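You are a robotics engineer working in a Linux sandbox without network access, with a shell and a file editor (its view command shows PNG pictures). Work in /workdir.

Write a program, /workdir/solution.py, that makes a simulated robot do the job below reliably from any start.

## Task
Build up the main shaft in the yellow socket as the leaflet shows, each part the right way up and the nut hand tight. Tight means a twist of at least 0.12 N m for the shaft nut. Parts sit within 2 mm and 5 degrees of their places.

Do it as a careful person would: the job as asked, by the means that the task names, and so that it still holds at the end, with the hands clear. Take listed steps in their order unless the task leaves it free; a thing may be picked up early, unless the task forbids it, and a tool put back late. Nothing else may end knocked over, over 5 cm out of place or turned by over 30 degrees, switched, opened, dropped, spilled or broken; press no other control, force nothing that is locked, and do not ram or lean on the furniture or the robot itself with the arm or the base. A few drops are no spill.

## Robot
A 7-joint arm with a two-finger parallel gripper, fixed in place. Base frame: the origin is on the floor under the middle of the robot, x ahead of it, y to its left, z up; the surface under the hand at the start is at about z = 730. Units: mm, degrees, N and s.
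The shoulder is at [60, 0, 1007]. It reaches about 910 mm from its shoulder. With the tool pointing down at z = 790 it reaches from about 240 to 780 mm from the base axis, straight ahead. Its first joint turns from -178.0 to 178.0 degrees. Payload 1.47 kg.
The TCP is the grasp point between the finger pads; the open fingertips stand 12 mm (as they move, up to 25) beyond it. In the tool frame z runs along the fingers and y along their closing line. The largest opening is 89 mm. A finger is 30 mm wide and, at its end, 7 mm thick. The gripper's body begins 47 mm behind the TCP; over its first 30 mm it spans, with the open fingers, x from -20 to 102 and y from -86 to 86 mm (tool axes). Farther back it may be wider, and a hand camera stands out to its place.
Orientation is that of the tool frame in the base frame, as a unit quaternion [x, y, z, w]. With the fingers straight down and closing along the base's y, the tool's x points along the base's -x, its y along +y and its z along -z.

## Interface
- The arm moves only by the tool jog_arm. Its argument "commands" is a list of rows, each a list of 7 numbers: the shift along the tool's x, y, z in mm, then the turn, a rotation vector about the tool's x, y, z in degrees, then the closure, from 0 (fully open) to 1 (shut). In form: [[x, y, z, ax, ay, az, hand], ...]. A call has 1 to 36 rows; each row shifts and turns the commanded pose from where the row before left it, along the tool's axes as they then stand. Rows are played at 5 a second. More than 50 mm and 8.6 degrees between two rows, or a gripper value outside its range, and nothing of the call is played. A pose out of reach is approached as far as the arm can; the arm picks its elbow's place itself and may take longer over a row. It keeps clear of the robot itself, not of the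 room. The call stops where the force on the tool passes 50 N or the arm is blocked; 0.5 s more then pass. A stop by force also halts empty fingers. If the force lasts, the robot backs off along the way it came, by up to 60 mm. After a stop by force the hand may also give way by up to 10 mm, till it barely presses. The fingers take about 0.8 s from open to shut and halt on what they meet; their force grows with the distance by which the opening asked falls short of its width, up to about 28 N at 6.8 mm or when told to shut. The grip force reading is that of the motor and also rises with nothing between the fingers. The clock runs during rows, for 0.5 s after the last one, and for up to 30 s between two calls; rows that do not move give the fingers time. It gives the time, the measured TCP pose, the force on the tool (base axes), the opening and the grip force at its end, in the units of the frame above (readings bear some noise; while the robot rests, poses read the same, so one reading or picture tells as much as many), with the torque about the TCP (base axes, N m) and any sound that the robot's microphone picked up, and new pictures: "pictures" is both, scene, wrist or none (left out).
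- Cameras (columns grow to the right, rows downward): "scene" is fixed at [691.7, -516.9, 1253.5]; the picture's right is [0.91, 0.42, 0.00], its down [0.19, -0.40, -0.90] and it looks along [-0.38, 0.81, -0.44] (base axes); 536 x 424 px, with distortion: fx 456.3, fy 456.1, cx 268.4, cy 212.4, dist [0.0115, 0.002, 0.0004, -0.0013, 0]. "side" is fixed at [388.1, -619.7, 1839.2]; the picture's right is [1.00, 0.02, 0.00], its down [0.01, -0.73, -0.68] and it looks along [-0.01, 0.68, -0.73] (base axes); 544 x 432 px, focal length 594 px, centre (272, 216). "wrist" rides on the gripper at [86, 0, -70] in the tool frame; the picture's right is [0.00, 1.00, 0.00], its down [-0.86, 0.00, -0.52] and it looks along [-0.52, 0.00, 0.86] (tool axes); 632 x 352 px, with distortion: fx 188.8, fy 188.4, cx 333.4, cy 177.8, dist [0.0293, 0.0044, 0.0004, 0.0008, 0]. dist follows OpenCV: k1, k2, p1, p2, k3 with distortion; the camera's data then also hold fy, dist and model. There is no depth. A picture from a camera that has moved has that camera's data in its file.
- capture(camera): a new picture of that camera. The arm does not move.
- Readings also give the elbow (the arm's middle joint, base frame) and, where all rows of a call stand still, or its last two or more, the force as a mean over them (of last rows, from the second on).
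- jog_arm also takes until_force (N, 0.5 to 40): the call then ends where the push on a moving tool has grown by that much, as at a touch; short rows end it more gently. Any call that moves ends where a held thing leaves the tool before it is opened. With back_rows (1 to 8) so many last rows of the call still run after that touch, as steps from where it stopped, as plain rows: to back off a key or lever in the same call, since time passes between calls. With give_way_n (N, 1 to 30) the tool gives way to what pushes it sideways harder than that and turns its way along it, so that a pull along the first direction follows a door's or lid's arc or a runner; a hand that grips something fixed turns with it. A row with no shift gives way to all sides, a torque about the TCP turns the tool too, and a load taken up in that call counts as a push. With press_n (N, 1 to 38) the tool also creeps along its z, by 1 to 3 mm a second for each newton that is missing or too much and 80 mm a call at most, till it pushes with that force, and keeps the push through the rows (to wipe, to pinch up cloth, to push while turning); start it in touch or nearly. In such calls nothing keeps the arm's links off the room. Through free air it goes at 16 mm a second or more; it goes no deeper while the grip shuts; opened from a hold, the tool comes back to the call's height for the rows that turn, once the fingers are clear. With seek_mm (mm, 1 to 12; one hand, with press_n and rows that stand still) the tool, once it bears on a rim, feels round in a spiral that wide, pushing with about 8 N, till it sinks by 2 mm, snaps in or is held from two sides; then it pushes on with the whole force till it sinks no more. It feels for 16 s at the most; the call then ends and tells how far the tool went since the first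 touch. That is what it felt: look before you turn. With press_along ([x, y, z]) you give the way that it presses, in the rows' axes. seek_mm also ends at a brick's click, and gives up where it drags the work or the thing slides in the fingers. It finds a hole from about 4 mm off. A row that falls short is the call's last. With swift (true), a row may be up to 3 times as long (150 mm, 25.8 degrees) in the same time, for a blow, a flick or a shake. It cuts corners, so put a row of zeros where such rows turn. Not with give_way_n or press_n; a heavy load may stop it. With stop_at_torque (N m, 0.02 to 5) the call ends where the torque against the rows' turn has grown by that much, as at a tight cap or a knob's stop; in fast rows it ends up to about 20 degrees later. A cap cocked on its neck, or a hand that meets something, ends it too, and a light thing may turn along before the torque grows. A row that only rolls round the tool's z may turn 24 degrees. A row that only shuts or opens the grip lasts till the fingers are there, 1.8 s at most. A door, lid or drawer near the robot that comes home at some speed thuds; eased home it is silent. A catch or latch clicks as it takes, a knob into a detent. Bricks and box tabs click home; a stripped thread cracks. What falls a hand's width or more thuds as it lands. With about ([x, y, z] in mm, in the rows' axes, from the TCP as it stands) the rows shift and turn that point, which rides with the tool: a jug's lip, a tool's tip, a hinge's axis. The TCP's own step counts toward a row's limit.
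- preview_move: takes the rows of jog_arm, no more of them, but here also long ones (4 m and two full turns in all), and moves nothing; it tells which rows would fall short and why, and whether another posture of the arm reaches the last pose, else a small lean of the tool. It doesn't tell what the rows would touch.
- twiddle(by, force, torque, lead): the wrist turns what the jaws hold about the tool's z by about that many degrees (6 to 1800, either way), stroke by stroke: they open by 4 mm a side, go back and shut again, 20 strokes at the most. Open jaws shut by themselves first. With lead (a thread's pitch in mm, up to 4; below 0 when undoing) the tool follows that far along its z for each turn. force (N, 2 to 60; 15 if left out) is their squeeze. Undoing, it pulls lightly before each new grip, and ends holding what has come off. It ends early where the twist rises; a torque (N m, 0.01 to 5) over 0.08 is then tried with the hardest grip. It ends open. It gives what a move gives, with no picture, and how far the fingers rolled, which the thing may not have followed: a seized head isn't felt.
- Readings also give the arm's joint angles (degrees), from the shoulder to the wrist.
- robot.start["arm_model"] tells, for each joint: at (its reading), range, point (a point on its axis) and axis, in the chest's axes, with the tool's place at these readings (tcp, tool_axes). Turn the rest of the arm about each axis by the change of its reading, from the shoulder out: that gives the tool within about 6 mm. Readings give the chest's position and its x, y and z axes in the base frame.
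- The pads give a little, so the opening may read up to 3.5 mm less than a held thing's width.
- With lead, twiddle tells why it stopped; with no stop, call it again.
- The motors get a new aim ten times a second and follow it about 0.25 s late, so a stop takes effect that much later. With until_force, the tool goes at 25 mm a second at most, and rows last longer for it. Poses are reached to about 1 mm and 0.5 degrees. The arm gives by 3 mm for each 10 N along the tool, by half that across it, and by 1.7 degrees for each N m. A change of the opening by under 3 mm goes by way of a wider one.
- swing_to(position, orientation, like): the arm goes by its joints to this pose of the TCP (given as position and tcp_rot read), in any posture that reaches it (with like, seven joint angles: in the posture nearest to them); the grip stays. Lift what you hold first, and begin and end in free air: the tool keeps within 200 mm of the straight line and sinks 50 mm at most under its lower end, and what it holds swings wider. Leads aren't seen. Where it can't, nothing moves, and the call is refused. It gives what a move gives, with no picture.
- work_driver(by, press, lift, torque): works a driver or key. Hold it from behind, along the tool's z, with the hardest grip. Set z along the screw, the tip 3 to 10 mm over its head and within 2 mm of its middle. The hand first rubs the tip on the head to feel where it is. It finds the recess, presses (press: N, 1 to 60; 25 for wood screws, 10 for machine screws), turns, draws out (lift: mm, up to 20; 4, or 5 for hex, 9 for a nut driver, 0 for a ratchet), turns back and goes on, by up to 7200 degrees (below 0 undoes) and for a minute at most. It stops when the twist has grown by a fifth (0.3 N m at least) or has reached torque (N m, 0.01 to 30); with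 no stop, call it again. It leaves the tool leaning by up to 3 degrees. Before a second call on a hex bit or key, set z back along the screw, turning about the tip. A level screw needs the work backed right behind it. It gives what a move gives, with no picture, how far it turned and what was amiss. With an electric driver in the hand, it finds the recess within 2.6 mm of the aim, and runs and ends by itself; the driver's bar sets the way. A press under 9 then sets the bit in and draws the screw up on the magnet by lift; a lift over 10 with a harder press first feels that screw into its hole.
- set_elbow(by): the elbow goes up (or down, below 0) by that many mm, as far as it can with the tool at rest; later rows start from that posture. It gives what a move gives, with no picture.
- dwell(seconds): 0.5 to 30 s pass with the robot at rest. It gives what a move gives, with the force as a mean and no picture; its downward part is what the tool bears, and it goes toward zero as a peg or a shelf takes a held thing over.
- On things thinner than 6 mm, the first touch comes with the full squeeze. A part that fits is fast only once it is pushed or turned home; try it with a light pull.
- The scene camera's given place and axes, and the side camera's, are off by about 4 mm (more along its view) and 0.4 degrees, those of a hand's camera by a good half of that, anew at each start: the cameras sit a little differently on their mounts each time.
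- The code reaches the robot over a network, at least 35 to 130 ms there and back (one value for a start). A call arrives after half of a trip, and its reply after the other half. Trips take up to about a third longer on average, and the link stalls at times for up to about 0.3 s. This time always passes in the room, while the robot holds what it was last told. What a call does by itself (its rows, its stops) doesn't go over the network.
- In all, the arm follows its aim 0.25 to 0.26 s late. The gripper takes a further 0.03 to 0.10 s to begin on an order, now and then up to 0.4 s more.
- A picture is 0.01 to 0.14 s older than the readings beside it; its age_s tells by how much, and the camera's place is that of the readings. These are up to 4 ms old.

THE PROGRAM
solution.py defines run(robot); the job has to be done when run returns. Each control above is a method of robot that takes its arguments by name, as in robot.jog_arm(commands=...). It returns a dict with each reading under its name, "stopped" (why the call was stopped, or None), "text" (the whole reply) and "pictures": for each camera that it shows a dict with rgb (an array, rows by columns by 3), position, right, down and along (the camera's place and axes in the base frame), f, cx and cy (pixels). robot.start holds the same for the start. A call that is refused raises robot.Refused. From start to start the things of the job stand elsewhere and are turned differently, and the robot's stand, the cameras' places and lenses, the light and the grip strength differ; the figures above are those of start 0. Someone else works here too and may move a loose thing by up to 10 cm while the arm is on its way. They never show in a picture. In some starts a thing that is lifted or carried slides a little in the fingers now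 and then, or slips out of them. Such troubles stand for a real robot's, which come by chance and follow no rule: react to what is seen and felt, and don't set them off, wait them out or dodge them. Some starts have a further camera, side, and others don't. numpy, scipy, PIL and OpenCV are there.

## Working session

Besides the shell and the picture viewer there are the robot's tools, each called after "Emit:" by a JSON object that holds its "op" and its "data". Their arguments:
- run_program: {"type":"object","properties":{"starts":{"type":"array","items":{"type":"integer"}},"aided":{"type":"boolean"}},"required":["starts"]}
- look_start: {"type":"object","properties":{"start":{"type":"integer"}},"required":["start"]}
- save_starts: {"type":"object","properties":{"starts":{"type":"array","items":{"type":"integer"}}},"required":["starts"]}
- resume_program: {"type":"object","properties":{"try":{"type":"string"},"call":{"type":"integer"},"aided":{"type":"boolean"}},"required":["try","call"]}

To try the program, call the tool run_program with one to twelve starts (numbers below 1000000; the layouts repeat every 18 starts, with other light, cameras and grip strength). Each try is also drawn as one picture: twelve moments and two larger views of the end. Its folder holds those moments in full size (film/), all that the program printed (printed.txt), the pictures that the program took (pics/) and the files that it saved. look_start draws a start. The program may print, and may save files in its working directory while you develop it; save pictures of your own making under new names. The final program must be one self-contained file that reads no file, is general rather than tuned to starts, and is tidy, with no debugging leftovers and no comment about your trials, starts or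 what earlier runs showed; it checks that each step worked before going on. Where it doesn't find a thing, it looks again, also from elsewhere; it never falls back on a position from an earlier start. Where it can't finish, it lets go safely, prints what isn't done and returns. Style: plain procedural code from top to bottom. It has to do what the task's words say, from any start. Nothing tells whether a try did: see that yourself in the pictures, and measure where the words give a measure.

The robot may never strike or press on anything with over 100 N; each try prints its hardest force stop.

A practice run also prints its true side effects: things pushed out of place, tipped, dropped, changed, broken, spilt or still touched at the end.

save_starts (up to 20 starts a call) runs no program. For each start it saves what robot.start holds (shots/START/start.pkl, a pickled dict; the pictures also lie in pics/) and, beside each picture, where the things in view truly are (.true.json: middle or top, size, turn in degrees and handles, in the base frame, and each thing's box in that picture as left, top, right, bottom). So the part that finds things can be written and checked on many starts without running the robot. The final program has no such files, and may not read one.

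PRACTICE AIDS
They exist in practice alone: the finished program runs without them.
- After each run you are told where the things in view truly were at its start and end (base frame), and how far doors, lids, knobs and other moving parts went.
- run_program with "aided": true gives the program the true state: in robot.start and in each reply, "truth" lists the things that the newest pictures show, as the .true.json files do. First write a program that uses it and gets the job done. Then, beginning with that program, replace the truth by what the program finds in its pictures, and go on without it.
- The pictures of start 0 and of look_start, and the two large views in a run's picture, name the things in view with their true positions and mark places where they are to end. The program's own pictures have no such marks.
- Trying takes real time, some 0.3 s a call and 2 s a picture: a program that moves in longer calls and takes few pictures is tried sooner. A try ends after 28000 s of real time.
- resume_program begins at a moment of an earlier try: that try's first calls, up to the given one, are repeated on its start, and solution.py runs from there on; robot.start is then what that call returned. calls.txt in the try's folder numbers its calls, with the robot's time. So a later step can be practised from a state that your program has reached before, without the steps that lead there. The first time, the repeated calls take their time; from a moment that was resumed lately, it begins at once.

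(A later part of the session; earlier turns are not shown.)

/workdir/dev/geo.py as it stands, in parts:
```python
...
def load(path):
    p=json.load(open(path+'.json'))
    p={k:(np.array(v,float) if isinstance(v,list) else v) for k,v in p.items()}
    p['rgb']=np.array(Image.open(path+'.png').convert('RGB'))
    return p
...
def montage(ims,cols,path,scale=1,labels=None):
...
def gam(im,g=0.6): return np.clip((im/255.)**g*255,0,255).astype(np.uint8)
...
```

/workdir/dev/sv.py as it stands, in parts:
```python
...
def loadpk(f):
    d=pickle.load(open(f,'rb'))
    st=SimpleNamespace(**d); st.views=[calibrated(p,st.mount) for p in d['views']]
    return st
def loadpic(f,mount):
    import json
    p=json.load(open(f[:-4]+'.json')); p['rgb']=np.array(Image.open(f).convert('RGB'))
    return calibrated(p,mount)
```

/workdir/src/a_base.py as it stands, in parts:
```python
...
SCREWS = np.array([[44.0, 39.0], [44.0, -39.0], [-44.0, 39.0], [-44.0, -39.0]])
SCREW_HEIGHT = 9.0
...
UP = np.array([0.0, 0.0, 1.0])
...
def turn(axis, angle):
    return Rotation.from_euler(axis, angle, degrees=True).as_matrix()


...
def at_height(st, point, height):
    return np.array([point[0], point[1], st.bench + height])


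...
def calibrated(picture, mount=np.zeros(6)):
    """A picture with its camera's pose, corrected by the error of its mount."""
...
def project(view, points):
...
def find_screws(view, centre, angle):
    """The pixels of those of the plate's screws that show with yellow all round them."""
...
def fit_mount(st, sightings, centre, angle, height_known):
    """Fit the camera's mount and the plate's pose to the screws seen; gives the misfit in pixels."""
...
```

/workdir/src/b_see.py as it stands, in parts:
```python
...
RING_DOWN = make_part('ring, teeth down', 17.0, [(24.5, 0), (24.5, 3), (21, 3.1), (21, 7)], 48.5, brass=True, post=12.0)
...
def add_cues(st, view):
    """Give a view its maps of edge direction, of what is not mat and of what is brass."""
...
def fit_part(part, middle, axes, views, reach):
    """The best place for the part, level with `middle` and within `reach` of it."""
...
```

View /workdir/start0/pics/000_scene.png

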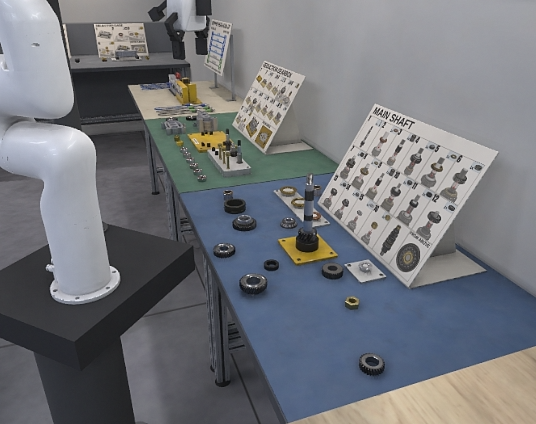

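```bash
cd /workdir; cat runs/028_start21/printed.txt; grep -n "examine\|anyway\|set down\|tip over\|grip " runs/028_start21/log.txt | cut -c1-230 | head -90; cat dev/t28.py; cat dev/sv.py
```

```text
## ring, teeth down laid 0
   level 135 lean -45
## ring, teeth down over 180
   level 135 lean -45
## ring, teeth down back 0
## taper bearing laid 0
   level 125 lean -55
## taper bearing over 90
   level 45 lean -45
## taper bearing over 180
   level 125 lean -55
## taper bearing back 90
   level 72 lean -18
## taper bearing back 0
## large dog gear laid 0
   level 135 lean -45
## large dog gear over 90
   level 45 lean -45
## large dog gear over 180
   level 135 lean -45
## large dog gear back 92
   level 47 lean -45
## large dog gear back 0
## ring, teeth up laid 0
  descent [-1.51, -3.03, 1.97] clock: 1256.7 / wrist_force: [0.3, -0.6, 0.4] / moment: [-0.01, 0.01, -0.02] / 
   level 135 lean -45
## ring, teeth up over 180
  descent [1.3, -2.07, 1.67] clock: 1355.5 / wrist_force: [0.1, 0.6, 0.3] / moment: [0.03, -0.01, -0.01] / fin
   level 135 lean -45
## ring, teeth up back 0
## small dog gear laid 6
  descent [-5.51, -4.31, 11.63] clock: 1541.2 / wrist_force: [0.7, -0.9, 1.1] / moment: [0.03, 0.0, -0.02] / f
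miss 61.8
   level 125 lean -55
## small dog gear over None
13:  grip ring, teeth down 48.2 err [-1.71, -0.16, 0.38] F [-1.2, 0.4, 0.4]
15:  set down [-318.96, -81.48, 17.21] -99.99 0.0 level 0.0 drop 0.0
25:    anyway [np.float64(1.09), np.float64(0.99)] [(np.float64(1.1), 1, 4), (np.float64(1.09), 2, 4), (np.float64(1.09), 1, 4), (np.float64(1.09), 1, 3)]
26:    anyway [np.float64(1.09), np.float64(0.99)] [(np.float64(1.1), 1, 4), (np.float64(1.09), 2, 4), (np.float64(1.09), 1, 4), (np.float64(1.09), 1, 3)]
27:  examine ring, teeth down 4 [-321.45, -79.68, 3.5] tilt 0.0 1.09
35:  grip ring, teeth down 48.8 err [-0.1, -0.33, -0.95] F [-0.2, -0.5, 3.1]
37:  set down [-325.64, -100.98, 34.64] 30.05 35.5 level 135.0 drop 0.0
39:  tip over [1.72, 2.05, -6.6] clock: 172.6 / wrist_force: [2.8, 2.2, 6.5] / moment: [0.01, -0.12, 0.02] / finger_gap: 48.0 / joint angles: [77.5, 29.4, 26.5, 123.3, -77.1, 47.9, -46.0]
48:    anyway [np.float64(0.91), np.float64(1.11)] [(np.float64(0.97), 8, 7), (np.float64(0.98), 8, 7), (np.float64(0.98), 8, 7), (np.float64(0.97), 10, 6)]
49:    anyway [np.float64(0.91), np.float64(1.12)] [(np.float64(0.97), 6, 7), (np.float64(0.98), 8, 7), (np.float64(0.97), 10, 6), (np.float64(0.98), 8, 7)]
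50:  examine ring, teeth down 4 [-326.63, -107.43, 3.5] tilt 180.0 1.12
59:  grip ring, teeth down 48.4 err [0.3, -0.4, -0.55] F [0.0, 0.1, 2.0]
61:  set down [-341.85, -141.08, 32.47] 40.08 35.5 level 135.0 drop 0.0
63:  tip over [-0.28, 1.49, -3.3] clock: 260.1 / wrist_force: [0.3, 0.2, 4.2] / moment: [0.11, -0.09, 0.01] / finger_gap: 48.4 / joint angles: [57.4, 35.4, 52.5, 128.5, -89.9, 57.2, -45.5]
72:    anyway [np.float64(1.13), np.float64(1.01)] [(np.float64(1.12), 1, 4), (np.float64(1.13), 2, 4), (np.float64(1.13), 1, 4), (np.float64(1.12), 2, 4)]
73:    anyway [np.float64(1.13), np.float64(1.02)] [(np.float64(1.12), 1, 4), (np.float64(1.13), 2, 4), (np.float64(1.13), 1, 4), (np.float64(1.12), 2, 3)]
74:  examine ring, teeth down 4 [-341.23, -155.57, 3.5] tilt 0.0 1.13
78:  grip taper bearing 41.5 err [-0.9, -0.6, -2.83] F [0.8, -0.1, -0.2]
80:  set down [279.43, -140.82, 27.9] -169.87 0.0 level 0.0 drop 0.0
90:    anyway [np.float64(0.89), np.float64(0.5)] [(np.float64(0.91), 4, 8), (np.float64(0.91), 5, 7), (np.float64(0.91), 5, 8), (np.float64(0.91), 6, 8)]
91:    anyway [np.float64(0.89), np.float64(0.5)] [(np.float64(0.91), 4, 8), (np.float64(0.91), 4, 7), (np.float64(0.91), 5, 8), (np.float64(0.91), 6, 8)]
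92:  examine taper bearing 4 [282.15, -140.93, 7.5] tilt 0.0 0.89
117:  grip taper bearing 41.2 err [-2.52, 1.72, -1.44] F [-0.1, 0.2, 0.5]
119:  set down [269.33, -124.7, 32.78] -100.02 35.5 level 125.0 drop 0.0
121:  tip over [0.57, -0.87, -0.1] clock: 438.7 / wrist_force: [-0.8, -2.4, 5.4] / moment: [-0.16, 0.05, -0.02] / finger_gap: 41.2 / joint angles: [35.9, 27.4, -9.5, 120.0, -27.7, 59.2, -33.2]
130:    anyway [np.float64(0.27), np.float64(0.35)] [(np.float64(0.67), 94, 22), (np.float64(0.67), 90, 22), (np.float64(0.57), 120, 15), (np.float64(0.5), 60, 22)]
131:    anyway [np.float64(0.27), np.float64(0.36)] [(np.float64(0.66), 94, 22), (np.float64(0.67), 90, 22), (np.float64(0.57), 120, 15), (np.float64(0.5), 60, 22)]
132:  examine taper bearing 4 [269.46, -123.0, 21.5] tilt 90.0 0.67
138:  grip taper bearing 41.2 err [-0.62, 0.98, 0.98] F [1.2, 0.1, -0.5]
140:  set down [279.03, -131.98, 23.36] -128.0 35.5 level 45.0 drop 0.0
150:    anyway [np.float64(0.51), np.float64(0.98)] [(np.float64(1.0), 170, 8), (np.float64(1.0), 174, 7), (np.float64(1.0), 172, 8), (np.float64(1.0), 171, 8)]
151:    anyway [np.float64(0.51), np.float64(0.98)] [(np.float64(1.0), 170, 8), (np.float64(1.0), 174, 7), (np.float64(1.0), 172, 8), (np.float64(1.0), 174, 7)]
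152:  examine taper bearing 4 [280.9, -142.09, 7.5] tilt 180.0 0.98
175:  grip taper bearing 41.4 err [0.11, -0.77, -0.99] F [-0.2, -0.1, -0.3]
177:  set down [278.24, -119.58, 28.16] -129.98 35.5 level 125.0 drop 0.0
179:  tip over [0.68, -0.25, 0.1] clock: 594.0 / wrist_force: [-1.3, -1.6, 5.8] / moment: [-0.12, 0.08, -0.03] / finger_gap: 41.4 / joint angles: [16.1, 36.2, 5.4, 103.7, -20.3, 73.6, -17.1]
188:    anyway [np.float64(0.19), np.float64(0.26)] [(np.float64(0.61), 90, 21), (np.float64(0.61), 90, 21), (np.float64(0.36), 90, 21), (np.float64(0.43), 112, 14)]
189:    anyway [np.float64(0.18), np.float64(0.26)] [(np.float64(0.61), 90, 21), (np.float64(0.61), 90, 21), (np.float64(0.36), 90, 21), (np.float64(0.44), 113, 13)]
190:  examine taper bearing 4 [269.9, -119.29, 21.0] tilt 90.0 0.61
194:  grip taper bearing 41.4 err [1.37, 1.12, -0.03] F [0.8, -0.2, 0.7]
196:  set down [279.01, -130.32, 24.95] -129.08 35.5 level 72.0 drop 0.0
206:    anyway [np.float64(0.93), np.float64(0.51)] [(np.float64(0.94), 2, 7), (np.float64(0.94), 4, 7), (np.float64(0.94), 6, 7), (np.float64(0.96), 4, 7)]
207:    anyway [np.float64(0.93), np.float64(0.51)] [(np.float64(0.94), 2, 7), (np.float64(0.94), 4, 7), (np.float64(0.96), 4, 7), (np.float64(0.94), 6, 7)]
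208:  examine taper bearing 4 [277.69, -128.05, 7.5] tilt 0.0 0.93
212:  grip large dog gear 56.4 err [1.61, 1.78, -1.66] F [0.0, -0.3, 0.0]
214:  set down [-240.39, -38.51, 24.62] -120.06 0.0 level 0.0 drop 0.0
224:    anyway [np.float64(0.74), np.float64(0.49)] [(np.float64(0.75), 7, 12), (np.float64(0.76), 8, 12), (np.float64(0.76), 8, 12), (np.float64(0.75), 5, 12)]
225:    anyway [np.float64(0.74), np.float64(0.49)] [(np.float64(0.75), 7, 12), (np.float64(0.76), 8, 12), (np.float64(0.76), 8, 13), (np.float64(0.75), 5, 12)]
226:  examine large dog gear 4 [-239.72, -39.99, 12.0] tilt 0.0 0.74
237:  grip large dog gear 56.9 err [-1.18, -1.11, 0.31] F [-0.1, 0.4, -0.6]
239:  set down [-232.48, -29.3, 37.63] -170.0 35.5 level 135.0 drop 0.0
241:  tip over [-0.37, 1.09, -0.8] clock: 843.6 / wrist_force: [-2.3, -0.5, 5.4] / moment: [-0.06, 0.13, 0.05] / finger_gap: 56.4 / joint angles: [37.7, 48.2, 32.4, 92.5, 5.4, 65.9, 51.9]
250:    anyway [np.float64(0.24), np.float64(0.26)] [(np.float64(0.59), 90, 28), (np.float64(0.52), 94, 28), (np.float64(0.41), 119, 19), (np.float64(0.44), 116, 25)]
251:    anyway [np.float64(0.24), np.float64(0.26)] [(np.float64(0.59), 90, 28), (np.float64(0.52), 94, 28), (np.float64(0.44), 116, 25), (np.float64(0.42), 120, 19)]
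252:  examine large dog gear 4 [-223.18, -17.64, 28.5] tilt 90.0 0.59
258:  grip large dog gear 56.4 err [-0.39, -1.1, -0.18] F [0.5, -0.3, 0.1]
260:  set down [-231.8, -36.01, 27.47] 161.05 35.5 level 45.0 drop 0.0
270:    anyway [np.float64(0.53), np.float64(0.76)] [(np.float64(0.86), 176, 9), (np.float64(0.67), 5, 20), (np.float64(0.65), 6, 20), (np.float64(0.85), 176, 10)]
271:    anyway [np.float64(0.53), np.float64(0.76)] [(np.float64(0.86), 176, 9), (np.float64(0.66), 5, 20), (np.float64(0.65), 6, 20), (np.float64(0.85), 176, 10)]
272:  examine large dog gear 4 [-238.13, -37.49, 12.0] tilt 180.0 0.76
284:  grip large dog gear 56.2 err [0.56, -0.09, 1.48] F [0.8, -0.9, -0.4]
286:  set down [-227.38, -34.15, 33.87] 159.99 35.5 level 135.0 drop 0.0
288:  tip over [-1.14, 0.56, -0.6] clock: 1025.5 / wrist_force: [-1.5, 0.1, 6.1] / moment: [0.06, 0.11, -0.04] / finger_gap: 56.2 / joint angles: [42.5, 32.6, 21.0, 115.8, 35.0, 44.8, 53.3]
297:    anyway [np.float64(0.24), np.float64(0.26)] [(np.float64(0.61), 92, 28), (np.float64(0.49), 90, 29), (np.float64(0.55), 94, 28), (np.float64(0.36), 141, 16)]
298:    anyway [np.float64(0.24), np.float64(0.26)] [(np.float64(0.61), 92, 28), (np.float64(0.49), 90, 27), (np.float64(0.57), 92, 28), (np.float64(0.35), 90, 31)]
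299:  examine large dog gear 4 [-216.4, -29.89, 27.75] tilt 92.0 0.61
305:  grip large dog gear 55.9 err [-0.69, -1.04, 1.57] F [0.2, -0.8, -0.5]
307:  set down [-232.41, -36.33, 21.0] 160.94 29.0 level 47.0 drop 0.0
317:    anyway [np.float64(0.77), np.float64(0.52)] [(np.float64(0.8), 6, 12), (np.float64(0.78), 6, 13), (np.float64(0.81), 5, 12), (np.float64(0.78), 5, 13)]
318:    anyway [np.float64(0.77), np.float64(0.53)] [(np.float64(0.8), 6, 12), (np.float64(0.78), 6, 12), (np.float64(0.81), 5, 12), (np.float64(0.78), 5, 13)]
319:  examine large dog gear 4 [-233.59, -38.55, 12.0] tilt 0.0 0.77
323:  grip ring, teeth up 48.4 err [0.02, -1.2, 0.18] F [-0.2, -0.8, 2.6]
325:  set down [319.83, -39.83, 16.46] -89.99 0.0 level 0.0 drop 0.0
335:    anyway [np.float64(1.11), np.float64(0.92)] [(np.float64(0.97), 172, 6), (np.float64(0.97), 172, 6), (np.float64(1.11), 2, 3), (np.float64(0.98), 172, 5)]
336:    anyway [np.float64(1.11), np.float64(0.92)] [(np.float64(0.97), 172, 6), (np.float64(0.97), 171, 6), (np.float64(1.11), 2, 3), (np.float64(0.98), 172, 6)]
337:  examine ring, teeth up 4 [318.67, -39.56, 3.5] tilt 0.0 1.11
360:  grip ring, teeth up 48.6 err [0.71, 1.41, -0.14] F [0.3, -1.0, 4.8]
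362:  set down [308.03, -22.76, 32.92] -100.12 35.5 level 135.0 drop 0.0
364:  tip over [1.07, -1.93, -4.7] clock: 1294.2 / wrist_force: [0.2, -2.1, 6.9] / moment: [-0.13, 0.18, 0.08] / finger_gap: 48.6 / joint angles: [24.7, 44.3, 3.4, 90.5, -31.6, 72.2, -35.1]
373:    anyway [np.float64(1.02), np.float64(1.1)] [(np.float64(1.11), 179, 3), (np.float64(1.11), 179, 3), (np.float64(1.11), 179, 3), (np.float64(1.11), 179, 3)]
374:    anyway [np.float64(1.02), np.float64(1.11)] [(np.float64(1.11), 179, 3), (np.float64(1.11), 179, 3), (np.float64(1.11), 179, 3), (np.float64(1.11), 179, 3)]
375:  examine ring, teeth up 4 [302.08, -19.28, 3.5] tilt 180.0 1.11
401:  grip ring, teeth up 48.8 err [1.41, 0.61, -0.57] F [0.2, 0.2, 0.1]
403:  set down [306.85, -21.18, 34.05] -99.96 35.5 level 135.0 drop 0.0
405:  tip over [1.22, -1.22, -5.1] clock: 1394.2 / wrist_force: [0.4, -3.7, 5.1] / moment: [-0.14, 0.14, 0.06] / finger_gap: 48.4 / joint angles: [29.1, 44.4, -1.8, 90.4, -27.9, 71.0, -37.0]
414:    anyway [np.float64(1.14), np.float64(0.94)] [(np.float64(0.99), 176, 6), (np.float64(0.99), 172, 6), (np.float64(0.99), 175, 6), (np.float64(0.99), 175, 6)]
415:    anyway [np.float64(1.14), np.float64(0.94)] [(np.float64(0.99), 176, 6), (np.float64(1.0), 176, 6), (np.float64(0.99), 175, 6), (np.float64(0.99), 175, 6)]
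416:  examine ring, teeth up 4 [306.79, -19.52, 3.5] tilt 0.0 1.14
420:  grip small dog gear 50.6 err [0.89, -0.91, -0.73] F [-0.3, -0.3, 0.7]
422:  set down [-339.29, -39.51, 24.73] 169.96 0.0 level 0.0 drop 0.0
from sv import *
from c_survey import *
st=loadpk('../runs/027_start27/006_survey.pkl'); views=[add_cues(st,v) for v in st.views]
spot=st.socket+st.frame@[-273,252,12]
ims=[]
for i,v in enumerate(views):
    u,w=project(v,spot); 
    f=fit_part(LARGE_DOG,spot,np.eye(3),[v],6.0)
    print(i,((v.pos-st.socket)@st.frame).round(),round(u),round(w),round(np.hypot(*(v.pos-spot)[:2])/(v.pos-spot)[2],2),round(f.score,2),any(v is c for c in best_views(st,views,spot)))
import sys; sys.path.insert(0,'/workdir/src'); sys.path.insert(0,'/workdir/dev')
from a_base import *
import pickle,glob
from PIL import Image
from geo import montage,gam
def loadsv(s):
    f=sorted(glob.glob(f'/workdir/runs/01[345]_start{s}/survey.pkl'))[-1]
    d=pickle.load(open(f,'rb'))
    st=SimpleNamespace(**d); st.views=[calibrated(p,st.mount) for p in d['views']]
    return st
def ortho(st,h=10,cell=1.0):
    grid=level_grid(st.socket+st.frame@[20,-30,h],(470,270),cell,st.frame)[::-1]
    out=np.zeros(grid.shape);best=np.full(grid.shape[:2],1e9)
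    for v in st.views:
        im,seen=sample(v,v.rgb,grid,FREE_ROWS)
        d=np.linalg.norm((grid-v.pos)[...,:2],axis=-1)+1e9*~seen
        m=d<best; out[m]=im[m]; best[m]=d[m]
    return out.astype(np.uint8)
if __name__=='__main__':
    for k in range(3):
        montage([gam(ortho(loadsv(s)),0.75) for s in range(6*k,6*k+6)],2,f'/workdir/pics/o{k}.png',labels=list(range(6*k,6*k+6)))
def loadpk(f):
    d=pickle.load(open(f,'rb'))
    st=SimpleNamespace(**d); st.views=[calibrated(p,st.mount) for p in d['views']]
    return st
def loadpic(f,mount):
    import json
    p=json.load(open(f[:-4]+'.json')); p['rgb']=np.array(Image.open(f).convert('RGB'))
    return calibrated(p,mount)
```

```bash
cd /workdir; cat runs/028_start24/printed.txt; grep -n "examine\|anyway\|set down\|tip over\|grip " runs/028_start24/log.txt | sed 's/np.float64//g' | cut -c1-200 | awk 'NR%1==0' | grep -v "^.*anyway.*XXX" | head -100
```

```text
## ring, teeth down laid 180
   level 125 lean -55
## ring, teeth down back 180
  descent [-0.05, 3.71, 1.07] clock: 272.0 / wrist_force: [-0.2, 0.6, -0.3] / moment: [0.02, 0.0, 0.05] / fing
   level 135 lean -45
## ring, teeth down back 180
   level 135 lean -45
## ring, teeth down back 180
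## taper bearing laid 0
   level 125 lean -55
## taper bearing over 92
   level 43 lean -45
## taper bearing over 180
   level 125 lean -55
## taper bearing back None
## large dog gear laid 0
   level 125 lean -55
## large dog gear over None
  approach failed [17.11, -1.2, 33.96] clock: 1026.2 / wrist_force: [0.3, 0.1, 0.4] / moment: [0.02, 0.01, 0.0
  approach failed [18.83, -4.89, 33.76] clock: 1033.3 / wrist_force: [-0.1, -0.5, 3.7] / moment: [-0.07, 0.01,
## ring, teeth up laid 0
  descent [-0.34, 2.6, 1.37] clock: 1111.2 / wrist_force: [-0.2, 0.8, -0.6] / moment: [0.0, -0.01, -0.01] / fi
   level 125 lean -55
## ring, teeth up over 0
   level 125 lean -55
## ring, teeth up over 0
  descent [3.22, 1.46, 1.47] clock: 1315.0 / wrist_force: [-0.1, 0.4, -0.2] / moment: [0.03, 0.03, -0.02] / fi
   level 125 lean -55
## ring, teeth up over 0
## small dog gear laid 0
   level 125 lean -55
## small dog gear over None
13:  grip ring, teeth down 48.6 err [-1.56, -0.13, 0.28] F [-1.5, 2.0, -0.5]
15:  set down [-339.44, -121.53, 17.56] -159.92 0.0 level 0.0 drop 0.0
25:    anyway [(1.02), (1.02)] [((1.1), 1, 6), ((1.1), 1, 6), ((1.09), 1, 6), ((1.09), 1, 6)]
26:    anyway [(1.01), (1.02)] [((1.1), 1, 6), ((1.1), 1, 6), ((1.09), 1, 6), ((1.09), 1, 6)]
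27:  examine ring, teeth down 4 [-342.37, -117.01, 3.5] tilt 180.0 1.02
38:  grip ring, teeth down 48.3 err [1.28, 0.05, -0.91] F [1.0, 0.3, 0.4]
40:  set down [-339.93, -96.97, 32.19] 179.93 35.5 level 125.0 drop 0.0
42:  tip over [-2.4, 0.96, -6.6] clock: 202.5 / wrist_force: [-4.3, 0.1, 8.4] / moment: [0.04, 0.14, 0.01] / finger_gap: 48.3 / joint angles: [12.0, 37.5, 22.9, 106.3, 5.9, 69.0, 30.6]
51:    anyway [(0.88), (1.08)] [((1.14), 176, 5), ((1.13), 179, 6), ((1.01), 4, 8), ((1.02), 4, 7)]
52:    anyway [(0.89), (1.08)] [((1.14), 176, 6), ((1.13), 179, 6), ((1.01), 4, 8), ((1.02), 4, 8)]
53:  examine ring, teeth down 4 [-336.86, -96.74, 3.5] tilt 180.0 1.08
71:  grip ring, teeth down 48.9 err [0.82, 0.16, -1.16] F [0.1, 0.3, 0.9]
73:  set down [-339.95, -96.92, 33.77] 179.98 35.5 level 135.0 drop 0.0
75:  tip over [1.4, 0.46, -5.0] clock: 310.8 / wrist_force: [0.3, 0.9, 3.8] / moment: [0.0, 0.15, -0.02] / finger_gap: 48.4 / joint angles: [-0.8, 42.5, 37.8, 105.5, -4.8, 69.4, 38.7]
84:    anyway [(1.02), (1.03)] [((1.12), 1, 6), ((1.1), 1, 6), ((1.11), 1, 6), ((1.1), 1, 6)]
85:    anyway [(1.02), (1.03)] [((1.12), 1, 6), ((1.1), 1, 6), ((1.11), 1, 6), ((1.1), 1, 6)]
86:  examine ring, teeth down 4 [-339.62, -89.13, 3.5] tilt 180.0 1.03
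93:  grip ring, teeth down 48.5 err [1.2, 1.28, 0.36] F [0.1, -1.1, 3.2]
95:  set down [-339.98, -98.41, 32.23] -179.96 35.5 level 135.0 drop 0.0
97:  tip over [1.1, 0.16, -7.6] clock: 408.3 / wrist_force: [0.9, -0.3, 3.4] / moment: [0.03, 0.13, 0.0] / finger_gap: 48.5 / joint angles: [6.9, 38.9, 28.7, 106.3, 2.0, 68.7, 33.4]
106:    anyway [(0.88), (1.06)] [((1.12), 179, 6), ((1.01), 4, 8), ((1.0), 5, 8), ((1.12), 178, 5)]
107:    anyway [(0.88), (1.06)] [((1.12), 179, 6), ((1.01), 4, 8), ((1.0), 5, 8), ((1.12), 178, 5)]
108:  examine ring, teeth down 4 [-341.91, -94.44, 3.5] tilt 180.0 1.06
112:  grip taper bearing 41.7 err [0.85, 0.16, -0.53] F [0.1, -0.4, 0.4]
114:  set down [280.58, -119.51, 25.54] 130.03 0.0 level 0.0 drop 0.0
124:    anyway [(0.88), (0.52)] [((0.94), 5, 9), ((0.96), 5, 9), ((0.96), 5, 10), ((0.94), 5, 10)]
125:    anyway [(0.88), (0.52)] [((0.94), 5, 9), ((0.96), 5, 9), ((0.96), 5, 10), ((0.94), 5, 10)]
126:  examine taper bearing 4 [281.91, -117.75, 7.5] tilt 0.0 0.88
142:  grip taper bearing 41.2 err [0.74, 0.2, -0.44] F [0.8, 0.3, 0.5]
144:  set down [269.66, -102.03, 30.1] -149.99 35.5 level 125.0 drop 0.0
146:  tip over [-0.72, -1.75, -0.3] clock: 581.3 / wrist_force: [-2.8, -0.7, 6.6] / moment: [-0.1, 0.23, -0.01] / finger_gap: 41.2 / joint angles: [105.6, -40.9, -131.0, 115.1, -61.2, 77.9, -19.9]
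155:    anyway [(0.22), (0.31)] [((0.6), 92, 24), ((0.48), 120, 16), ((0.47), 86, 23), ((0.61), 92, 24)]
156:    anyway [(0.21), (0.31)] [((0.6), 92, 24), ((0.47), 120, 16), ((0.47), 86, 23), ((0.61), 92, 24)]
157:  examine taper bearing 4 [273.88, -100.6, 24.0] tilt 92.0 0.61
163:  grip taper bearing 41.6 err [-1.46, -0.11, -0.25] F [0.5, 0.8, 1.3]
165:  set down [276.12, -113.0, 24.47] -150.92 35.5 level 43.0 drop 0.0
175:    anyway [(0.49), (0.92)] [((0.95), 168, 10), ((0.94), 179, 9), ((0.95), 168, 10), ((0.95), 178, 9)]
176:    anyway [(0.49), (0.92)] [((0.95), 168, 10), ((0.94), 179, 9), ((0.95), 177, 9), ((0.95), 178, 9)]
177:  examine taper bearing 4 [281.82, -123.86, 7.5] tilt 180.0 0.92
196:  grip taper bearing 41.8 err [1.7, -0.36, -1.51] F [-0.4, -0.3, 0.1]
198:  set down [268.93, -100.74, 27.28] -150.0 35.5 level 125.0 drop 0.0
200:  tip over [0.12, -0.71, -0.1] clock: 757.8 / wrist_force: [-0.6, -1.2, 4.9] / moment: [-0.06, 0.09, -0.02] / finger_gap: 41.8 / joint angles: [104.4, -41.6, -129.6, 115.4, -62.0, 78.3, -19.4]
209:    anyway [(0.21), (0.27)] [((0.53), 90, 24), ((0.44), 120, 19), ((0.39), 56, 22), ((0.46), 124, 18)]
210:    anyway [(0.21), (0.28)] [((0.52), 90, 24), ((0.44), 120, 19), ((0.38), 60, 22), ((0.46), 124, 18)]
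211:  examine taper bearing 4 [269.27, -104.53, 24.0] tilt 90.0 0.52
215:  grip large dog gear 56.3 err [4.19, 0.14, 0.74] F [0.4, 1.0, -0.3]
217:  set down [-39.27, -135.94, 22.21] 169.94 0.0 level 0.0 drop 0.0
227:    anyway [(0.76), (0.59)] [((0.81), 4, 15), ((0.81), 1, 14), ((0.81), 6, 15), ((0.81), 1, 14)]
228:    anyway [(0.77), (0.59)] [((0.81), 1, 14), ((0.81), 1, 14), ((0.81), 6, 15), ((0.81), 1, 14)]
229:  examine large dog gear 4 [-37.67, -137.03, 12.0] tilt 0.0 0.77
258:  grip large dog gear 56.4 err [0.75, -1.34, 2.93] F [-0.3, -0.1, -1.0]
260:  set down [-27.5, -137.82, 33.04] 99.99 35.5 level 125.0 drop 0.0
262:  tip over [0.13, -0.15, -0.5] clock: 941.1 / wrist_force: [0.0, 2.6, 5.1] / moment: [0.15, 0.0, 0.04] / finger_gap: 56.4 / joint angles: [111.0, -9.1, -141.0, 150.6, 28.4, 49.8, 26.9]
271:    anyway [(0.26), (0.26)] [((0.36), 146, 19), ((0.36), 61, 31), ((0.45), 90, 32), ((0.38), 136, 19)]
272:    anyway [(0.25), (0.26)] [((0.36), 146, 19), ((0.45), 90, 31), ((0.35), 62, 30), ((0.38), 136, 19)]
273:  examine large dog gear 4 [-15.13, -129.26, 31.0] tilt 90.0 0.45
277:  grip ring, teeth up 48.5 err [-0.56, -1.34, -0.72] F [-0.6, 0.6, -0.3]
279:  set down [-40.0, -140.63, 18.5] 180.0 0.0 level 0.0 drop 0.0
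283:  set down [-39.69, -140.55, 18.5] -150.27 0.0 level 0.0 drop 0.0
287:  set down [-39.46, -140.32, 18.5] -120.72 0.0 level 0.0 drop 0.0
297:    anyway [(1.07), (0.87)] [((1.16), 2, 6), ((1.16), 1, 6), ((1.16), 1, 6), ((1.17), 2, 6)]
298:    anyway [(1.07), (0.88)] [((1.16), 2, 6), ((1.16), 1, 6), ((1.16), 1, 6), ((1.17), 2, 6)]
299:  examine ring, teeth up 4 [-40.64, -137.59, 3.5] tilt 0.0 1.07
353:  grip ring, teeth up 48.7 err [-1.06, -0.83, -2.51] F [0.2, 1.6, 4.0]
355:  set down [-18.97, -140.06, 33.94] 89.93 35.5 level 125.0 drop 0.0
357:  tip over [-0.63, 0.8, -1.6] clock: 1150.8 / wrist_force: [-0.5, 2.5, 6.0] / moment: [0.15, -0.02, 0.06] / finger_gap: 48.7 / joint angles: [58.2, -36.8, -101.4, 156.9, -13.6, 40.6, 64.3] / stops
366:    anyway [(1.06), (1.01)] [((1.12), 179, 6), ((1.12), 179, 6), ((1.12), 179, 6), ((1.12), 179, 6)]
367:    anyway [(1.06), (1.01)] [((1.12), 179, 6), ((1.12), 179, 6), ((1.12), 179, 6), ((1.12), 179, 6)]
368:  examine ring, teeth up 4 [-3.58, -142.8, 3.5] tilt 0.0 1.06
388:  grip ring, teeth up 48.8 err [0.78, 0.87, -0.05] F [-0.6, -0.4, -0.7]
390:  set down [-18.22, -136.2, 31.65] 100.0 35.5 level 125.0 drop 0.0
392:  tip over [0.64, 2.43, -4.8] clock: 1246.2 / wrist_force: [-1.1, 5.1, 9.0] / moment: [0.15, 0.04, 0.01] / finger_gap: 48.5 / joint angles: [69.6, -35.0, -107.3, 151.7, -11.2, 44.7, 56.7] / stops 
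401:    anyway [(1.08), (0.86)] [((1.15), 1, 6), ((1.15), 1, 6), ((1.16), 1, 6), ((1.15), 1, 6)]
402:    anyway [(1.08), (0.86)] [((1.15), 1, 6), ((1.16), 1, 6), ((1.15), 1, 6), ((1.16), 1, 6)]
403:  examine ring, teeth up 4 [-14.93, -140.55, 3.5] tilt 0.0 1.08
455:  grip ring, teeth up 48.8 err [0.76, -0.29, -0.08] F [0.0, 0.6, 4.1]
457:  set down [-18.86, -140.03, 32.14] 90.02 35.5 level 125.0 drop 0.0
459:  tip over [0.22, -0.6, -4.4] clock: 1354.8 / wrist_force: [0.3, 1.7, 3.6] / moment: [0.07, -0.08, 0.05] / finger_gap: 48.2 / joint angles: [57.2, -44.3, -103.5, 155.7, -25.1, 42.6, 72.3] / stops 
468:    anyway [(1.08), (1.03)] [((1.14), 179, 6), ((1.15), 179, 6), ((1.14), 179, 6), ((1.15), 179, 6)]
469:    anyway [(1.08), (1.03)] [((1.14), 179, 6), ((1.15), 179, 6), ((1.14), 179, 6), ((1.15), 179, 6)]
470:  examine ring, teeth up 4 [-9.79, -140.52, 3.5] tilt 0.0 1.08
474:  grip small dog gear 50.5 err [0.33, -0.02, -0.63] F [-1.5, 0.8, 3.6]
476:  set down [-119.7, -139.83, 24.69] 120.0 0.0 level 0.0 drop 0.0
486:    anyway [(0.89), (0.62)] [((0.92), 7, 12), ((0.93), 6, 13), ((0.94), 8, 12), ((0.93), 6, 11)]
487:    anyway [(0.89), (0.62)] [((0.92), 7, 12), ((0.93), 6, 12), ((0.94), 8, 12), ((0.93), 6, 11)]
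488:  examine small dog gear 4 [-118.05, -139.65, 12.0] tilt 0.0 0.89
507:  grip small dog gear 50.0 err [-0.96, -1.19, -0.8] F [0.4, 0.9, 0.2]
509:  set down [-105.81, -137.52, 30.86] 100.0 35.5 level 125.0 drop 0.0
511:  tip over [-0.13, 1.51, 0.4] clock: 1526.1 / wrist_force: [-0.7, 2.8, 5.5] / moment: [0.07, 0.04, 0.0] / finger_gap: 50.0 / joint angles: [73.1, -37.1, -100.4, 160.4, -12.3, 34.5, 68.8] / stops s
520:    anyway [(0.33), (0.24)] [((0.49), 90, 26), ((0.39), 45, 19), ((0.38), 41, 17), ((0.39), 118, 31)]
521:    anyway [(0.33), (0.25)] [((0.49), 90, 26), ((0.39), 45, 19), ((0.36), 60, 24), ((0.38), 41, 17)]
522:  examine small dog gear 4 [-96.72, -132.82, 26.25] tilt 90.0 0.49
```

```bash
cd /workdir/dev; cat > t29.py <<'E'
from sv import *
from c_survey import *
import sys
ims=[];labs=[]
for f in sys.argv[1:]:
    st=loadpk(f)
    for v in st.views:
        u,w=project(v,np.array([st.middle[0],st.middle[1],st.bench+5]))
        im=cv2.getRectSubPix(v.rgb,(90,80),(float(u),float(w)))
        ims.append(gam(cv2.resize(im,None,fx=3.5,fy=3.5,interpolation=cv2.INTER_CUBIC).clip(0,255).astype(np.uint8),0.75)); labs.append(f[-24:-12])
montage(ims,4,'/workdir/pics/a.png',labels=labs)
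E
python3 t29.py ../runs/028_start21/002_examine.pkl ../runs/028_start21/004_examine.pkl ../runs/028_start24/002_examine.pkl ../runs/028_start24/004_examine.pkl
```

```text
(no output)
```

```bash
cd /workdir/dev; python3 - <<'E'
from sv import *
import glob
for f in sorted(glob.glob('../runs/02[2-8]*/000_survey.pkl')):
    d=pickle.load(open(f,'rb')); print(f[8:20], d['socket'].round(1), d['mount'].round(2))
E
ls ../shots; ls ../shots/0 ../shots/0/pics; python3 -c "
import json,glob
for s in range(0,18):
  d=json.load(open(glob.glob(f'/workdir/shots/{s}/pics/*scene.true.json')[0]))
  t=d if isinstance(d,list) else d.get('things',d)
  for x in t:
    if 'shaft' in str(x.get('name','')) and 'nut' not in x['name'] or 'socket' in str(x.get('name','')): print(s,{k:v for k,v in x.items() if k!='box'})
" | head -20
```

```text
022_start0/0 [394.1 322.9 730. ] [-1.   -1.95  2.86 -0.11  0.32  0.12]
022_start10/ [457.7  51.  730.3] [-0.19  1.6   3.49  0.2   0.11 -0.11]
022_start13/ [358.7 359.7 730. ] [-0.82 -0.06  1.03 -0.03  0.28  0.12]
022_start14/ [358.4 359.  729.9] [-0.68 -0.7  -0.21 -0.12  0.16 -0.05]
022_start17/ [465.4 395.5 729.9] [ 2.64  0.69  3.02 -0.02  0.14 -0.12]
022_start2/0 [465.9 394.2 729.9] [ 1.31  0.39  2.94 -0.19  0.15 -0.17]
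023_start13/ [358.8 359.8 729.9] [-1.6  -0.51  1.94 -0.05  0.42  0.16]
023_start17/ [465.5 395.5 729.9] [ 2.48  0.53  2.54 -0.07  0.12  0.1 ]
023_start2/0 [466.1 394.2 730.1] [ 0.96  0.15  2.49 -0.27  0.12  0.1 ]
024_start23/ [464.8 253.5 729.9] [ 0.07 -1.16 -1.82 -0.15  0.28  0.05]
024_start24/ [458.6 -50.5 730. ] [ 2.21  0.76 -1.58  0.35 -0.27 -0.06]
024_start25/ [358.9 359.9 730.1] [ 2.9   2.36  3.43 -0.04  0.1   0.18]
025_start26/ [394.8 465.5 730. ] [-2.42  0.68 -2.68  0.19  0.15 -0.52]
025_start27/ [500.1 359.  730. ] [-0.17  2.07  0.19 -0.06  0.21  0.04]
025_start35/ [464.1 394.4 730.2] [ 1.31 -0.34 -0.21  0.11  0.13  0.23]
026_start26/ [395.1 465.8 730.1] [-4.51 -1.79 -3.56 -0.29  0.43 -0.19]
027_start26/ [395.  465.7 729.9] [-4.32 -0.51 -2.93 -0.04  0.4  -0.21]
027_start27/ [500.  359.1 729.9] [-0.4   1.7   0.37 -0.11  0.27 -0.02]
027_start28/ [457.6  50.2 730.1] [ 0.38  2.02 -0.18 -0.17  0.3   0.27]
027_start35/ [464.  394.3 729.7] [ 2.13 -0.63 -0.13  0.1   0.03  0.03]
028_start21/ [359.5 358.9 729.8] [-3.72 -3.4  -2.07 -0.09  0.25  0.16]
028_start24/ [458.7 -50.5 729.9] [ 2.47  1.09 -1.73  0.39 -0.32 -0.12]
0
1
10
11
12
13
14
15
16
17
2
3
4
5
6
7
8
9
../shots/0:
pics
start.pkl

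../shots/0/pics:
000_scene.json
000_scene.png
000_side.json
000_side.png
000_wrist.json
000_wrist.pngTraceback (most recent call last):
  File "<string>", line 4, in <module>
    d=json.load(open(glob.glob(f'/workdir/shots/{s}/pics/*scene.true.json')[0]))
                     ~~~~~~~~~~~~~~~~~~~~~~~~~~~~~~~~~~~~~~~~~~~~~~~~~~~~~~^^^
IndexError: list index out of range
```

View /workdir/pics/a.png

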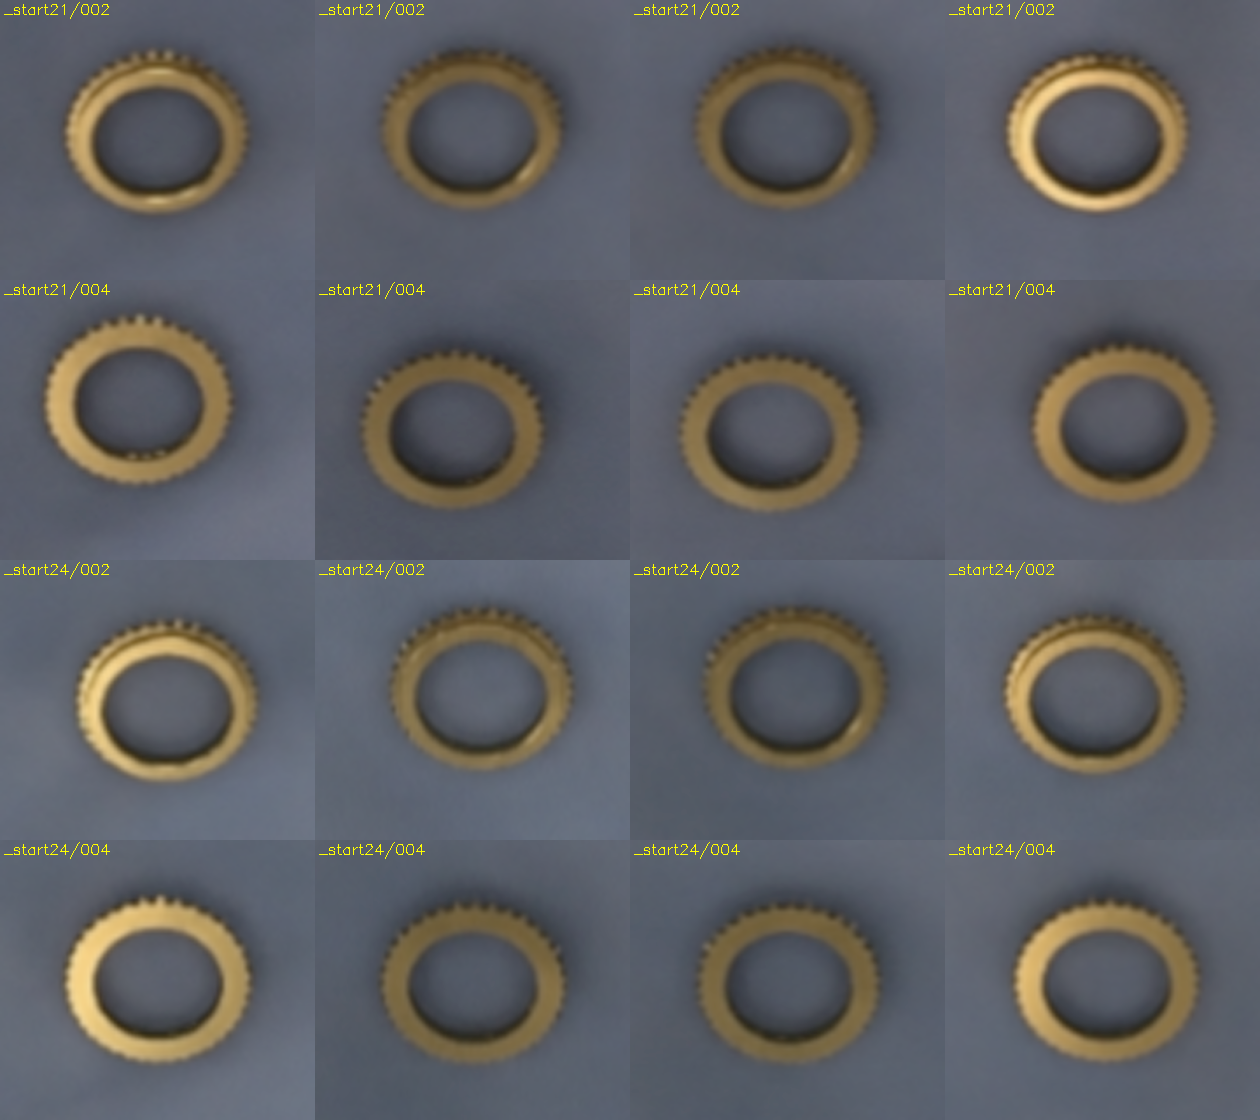

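```bash
cd /workdir; find shots/0 | head -20; ls runs/028_start24/pics | head; cat dev/t16.py | head -30; grep -l "true.json" dev/*.py; find . -name "*.true.json" | head -3
```

```text
shots/0
shots/0/start.pkl
shots/0/pics
shots/0/pics/000_scene.png
shots/0/pics/000_wrist.json
shots/0/pics/000_scene.json
shots/0/pics/000_wrist.png
shots/0/pics/000_side.json
shots/0/pics/000_side.png
000_scene.json
000_scene.png
000_side.json
000_side.png
000_wrist.json
000_wrist.png
005_wrist.json
005_wrist.png
006_wrist.json
006_wrist.png
import re,glob,collections,numpy as np
G=collections.defaultdict(list)
for f in sorted(glob.glob('../runs/017_*/printed.txt')):
    part=None;a=None
    for l in open(f):
        m=re.match(r'  grip (.*?) ([\d.]+) err',l)
        if m: part=m[1];G[part].append(float(m[2]))
        if l.startswith('  inhand0'): a=list(map(float,l.split()[1:]))
        if l.startswith('  inhand1'):
            b=list(map(float,l.split()[1:]))
            if abs(a[0]-b[0])>1.3 or abs(b[3]-G[part][-1])>0.3: print(f[8:20],part,a,b,G[part][-1])
for k,v in G.items(): print(k,sorted(v))
```

```bash
cd /workdir/dev; cat > t30.py <<'E'
from sv import *
import sys
def ray(view,px,z):
    p=view.pos+ (z-view.pos[2])/view.axes[2,2]*view.axes[2]
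    for _ in range(20):
        J=np.stack([project(view,p+d)-project(view,p) for d in np.eye(3)[:2]],1)
        p=p+np.r_[np.clip(np.linalg.solve(J,px-project(view,p)),-40,40),0]
    return p
for run in sys.argv[1:]:
    rows={0:[],1:[]}
    for f in sorted(glob.glob(f'../runs/{run}/*_seat.pkl')):
        st=loadpk(f)
        ang=np.degrees(np.arctan2(st.frame[1,0],st.frame[0,0]))
        c=st.socket+SCREW_HEIGHT*UP
        for i,v in enumerate(st.views[:2]):
            for k,px in find_screws(v,c,ang).items():
                true=c+turn('z',ang)@[*SCREWS[k],0]
                p=ray(v,px,c[2]); e=p-true
                r=v.axes[0]*[1,1,0]; r/=np.linalg.norm(r); a=np.cross(UP,r)
                rows[i].append((v.pos[2]-st.bench,e@a,e@r,px[0],px[1],*(px-project(v,true))))
    print(run,st.mount.round(2))
    for i in rows:
        R=np.array(rows[i])
        if len(R): print('  ',i,len(R),'mean',R.mean(0).round(2),'sd',R.std(0).round(2))
E
python3 t30.py 024_start24 024_start23 024_start25 027_start26 027_start27 027_start28 027_start35
```

```text
024_start24 [ 2.21  0.76 -1.58  0.35 -0.27 -0.06]
   0 36 mean [ 2.4161e+02 -3.6000e-01  1.7000e-01  3.3315e+02  1.2877e+02  1.5000e-01
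  3.0000e-01] sd [16.58  0.22  0.13 36.3  26.36  0.11  0.19]
   1 31 mean [ 1.2997e+02 -9.9000e-01  2.1000e-01  3.3398e+02  8.7590e+01  3.2000e-01
  9.0000e-01] sd [16.35  0.39  0.39 55.42 25.6   0.23  0.43]
024_start23 [ 0.07 -1.16 -1.82 -0.15  0.28  0.05]
   0 32 mean [ 2.3868e+02  1.6000e-01 -1.7000e-01  3.2931e+02  1.2701e+02 -1.4000e-01
 -1.4000e-01] sd [16.1   0.16  0.17 36.52 25.8   0.15  0.15]
   1 25 mean [ 1.3013e+02  2.1000e-01 -3.7000e-01  3.3481e+02  7.5220e+01 -4.5000e-01
 -2.9000e-01] sd [16.01  0.41  0.22 55.15 22.78  0.4   0.45]
024_start25 [ 2.9   2.36  3.43 -0.04  0.1   0.18]
   0 42 mean [ 2.3480e+02 -1.5000e-01  1.4000e-01  3.2867e+02  1.2377e+02  1.2000e-01
  1.2000e-01] sd [14.44  0.2   0.18 37.96 26.28  0.15  0.16]
   1 32 mean [ 1.3046e+02 -3.5000e-01  1.5000e-01  3.3413e+02  7.5450e+01  2.1000e-01
  3.0000e-01] sd [13.88  0.24  0.31 56.33 26.73  0.3   0.17]
027_start26 [-4.32 -0.51 -2.93 -0.04  0.4  -0.21]
   0 47 mean [ 2.6276e+02  2.4000e-01 -8.0000e-02  3.3691e+02  1.1585e+02 -7.0000e-02
 -2.1000e-01] sd [30.84  0.27  0.26 30.85 25.47  0.21  0.23]
   1 27 mean [144.81   0.74  -0.65 334.21  57.57  -0.76  -0.95] sd [34.44  0.35  0.22 52.8  19.7   0.37  0.45]
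027_start27 [-0.4   1.7   0.37 -0.11  0.27 -0.02]
   0 8 mean [ 2.2397e+02  1.2000e-01  7.0000e-02  3.3258e+02  1.4132e+02  6.0000e-02
 -1.1000e-01] sd [ 0.05  0.11  0.13 33.01 35.06  0.12  0.1 ]
   1 6 mean [ 1.1013e+02 -6.0000e-02 -7.0000e-02  3.4222e+02  9.7130e+01 -1.4000e-01
 -1.1000e-01] sd [ 4.35  0.51  0.17 52.2  30.02  0.31  0.31]
027_start28 [ 0.38  2.02 -0.18 -0.17  0.3   0.27]
   0 57 mean [ 2.6447e+02 -4.0000e-02  1.0000e-02  3.3337e+02  1.1884e+02  1.0000e-02
  3.0000e-02] sd [29.1   0.14  0.14 34.44 24.25  0.11  0.11]
   1 39 mean [ 1.5595e+02 -5.0000e-02  1.5000e-01  3.2615e+02  6.8160e+01  1.1000e-01
 -5.0000e-02] sd [35.67  1.    0.43 55.64 28.24  0.4   0.52]
027_start35 [ 2.13 -0.63 -0.13  0.1   0.03  0.03]
   0 62 mean [ 2.3798e+02  2.0000e-02 -1.4000e-01  3.2836e+02  1.1248e+02 -1.1000e-01
 -1.0000e-02] sd [ 7.96  0.12  0.16 33.58 20.98  0.14  0.11]
   1 71 mean [ 1.390e+02 -2.500e-01 -3.400e-01  3.329e+02  5.911e+01 -4.400e-01
  2.500e-01] sd [12.45  0.24  0.2  52.54 30.14  0.22  0.2 ]
```

```bash
cd /workdir/dev; ls ../runs/024_start24/pics | head -30 | tr '\n' ' '; cat > t31.py <<'E'
from sv import *
from c_survey import *
import sys,json
np.set_printoptions(suppress=True,linewidth=200)
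def calib(run,nside,ntop=0):
    st=loadpk(f'../runs/{run}/000_survey.pkl')
    ang=np.degrees(np.arctan2(st.frame[1,0],st.frame[0,0])); c=st.socket+SCREW_HEIGHT*UP
    fs=sorted(glob.glob(f'../runs/{run}/pics/*wrist.png'))[1:8]
    views=[loadpic(f,st.mount) for f in fs]
    seats=[loadpk(f).views for f in sorted(glob.glob(f'../runs/{run}/*_seat.pkl'))]
    views+=[s[1] for s in seats[:nside]]+[s[0] for s in seats[:ntop]]
    S=[(v.raw,find_screws(v,c,ang)) for v in views]
    c2,a2,m=fit_mount(st,S,c,ang,True)
    print(run,nside,ntop,[len(s[1]) for s in S[:9]],st.mount.round(2),(c2-c).round(2),round(m,3))
    return st.mount
for n,t in ((0,0),(1,0),(3,3),(15,15)):
    m=calib('024_start24',n,t)
    for f,part,ax in (('002',RING_DOWN,np.eye(3)),('004',RING_DOWN,turn('y',180))):
        st=loadpk(f'../runs/028_start24/{f}_examine.pkl')
        V=[add_cues(st,calibrated(v.raw,m)) for v in st.views]
        c=at_height(st,st.middle,3.5)
        c=fit_part(part,c,ax,V,15).middle
        sc=[fit_part(part,c+h*UP,ax,V,1.5).score for h in np.arange(-3,4.1,0.25)]
        print('    height bias',np.arange(-3,4.1,0.25)[np.argmax(sc)],[round(fit_part(part,c,a,V,3).score,2) for a in (np.eye(3),turn('y',180))])
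E
python3 t31.py
```

```text
000_scene.json 000_scene.png 000_side.json 000_side.png 000_wrist.json 000_wrist.png 005_wrist.json 005_wrist.png 006_wrist.json 006_wrist.png 008_wrist.json 008_wrist.png 009_wrist.json 009_wrist.png 011_wrist.json 011_wrist.png 012_wrist.json 012_wrist.png 014_wrist.json 014_wrist.png 020_wrist.json 020_wrist.png 022_wrist.json 022_wrist.png 023_wrist.json 023_wrist.png 025_wrist.json 025_wrist.png 026_wrist.json 026_wrist.png 024_start24 0 0 [1, 3, 3, 4, 3, 3, 3] [ 1.91 -1.13 -2.07 -0.02 -0.22 -0.02] [-0.01 -0.01 -0.  ] 0.054
    height bias 1.0 [np.float64(1.08), np.float64(1.0)]
    height bias 0.25 [np.float64(0.93), np.float64(1.16)]
024_start24 1 0 [1, 3, 3, 4, 3, 3, 3, 3] [ 1.62 -1.09 -1.8   0.01 -0.17  0.01] [-0.03 -0.01 -0.  ] 0.062
    height bias 1.0 [np.float64(1.09), np.float64(1.0)]
    height bias 0.25 [np.float64(0.94), np.float64(1.16)]
024_start24 3 3 [1, 3, 3, 4, 3, 3, 3, 3, 3] [ 1.58 -1.07 -1.76  0.01 -0.18  0.06] [ 0.   -0.03 -0.  ] 0.067
    height bias 1.0 [np.float64(1.09), np.float64(1.0)]
    height bias 0.25 [np.float64(0.94), np.float64(1.16)]
024_start24 15 15 [1, 3, 3, 4, 3, 3, 3, 3, 3] [ 1.38 -1.   -1.86  0.02 -0.15  0.06] [ 0.04  0.01 -0.  ] 0.081
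    height bias 1.0 [np.float64(1.09), np.float64(1.01)]
    height bias 0.25 [np.float64(0.93), np.float64(1.16)]
```

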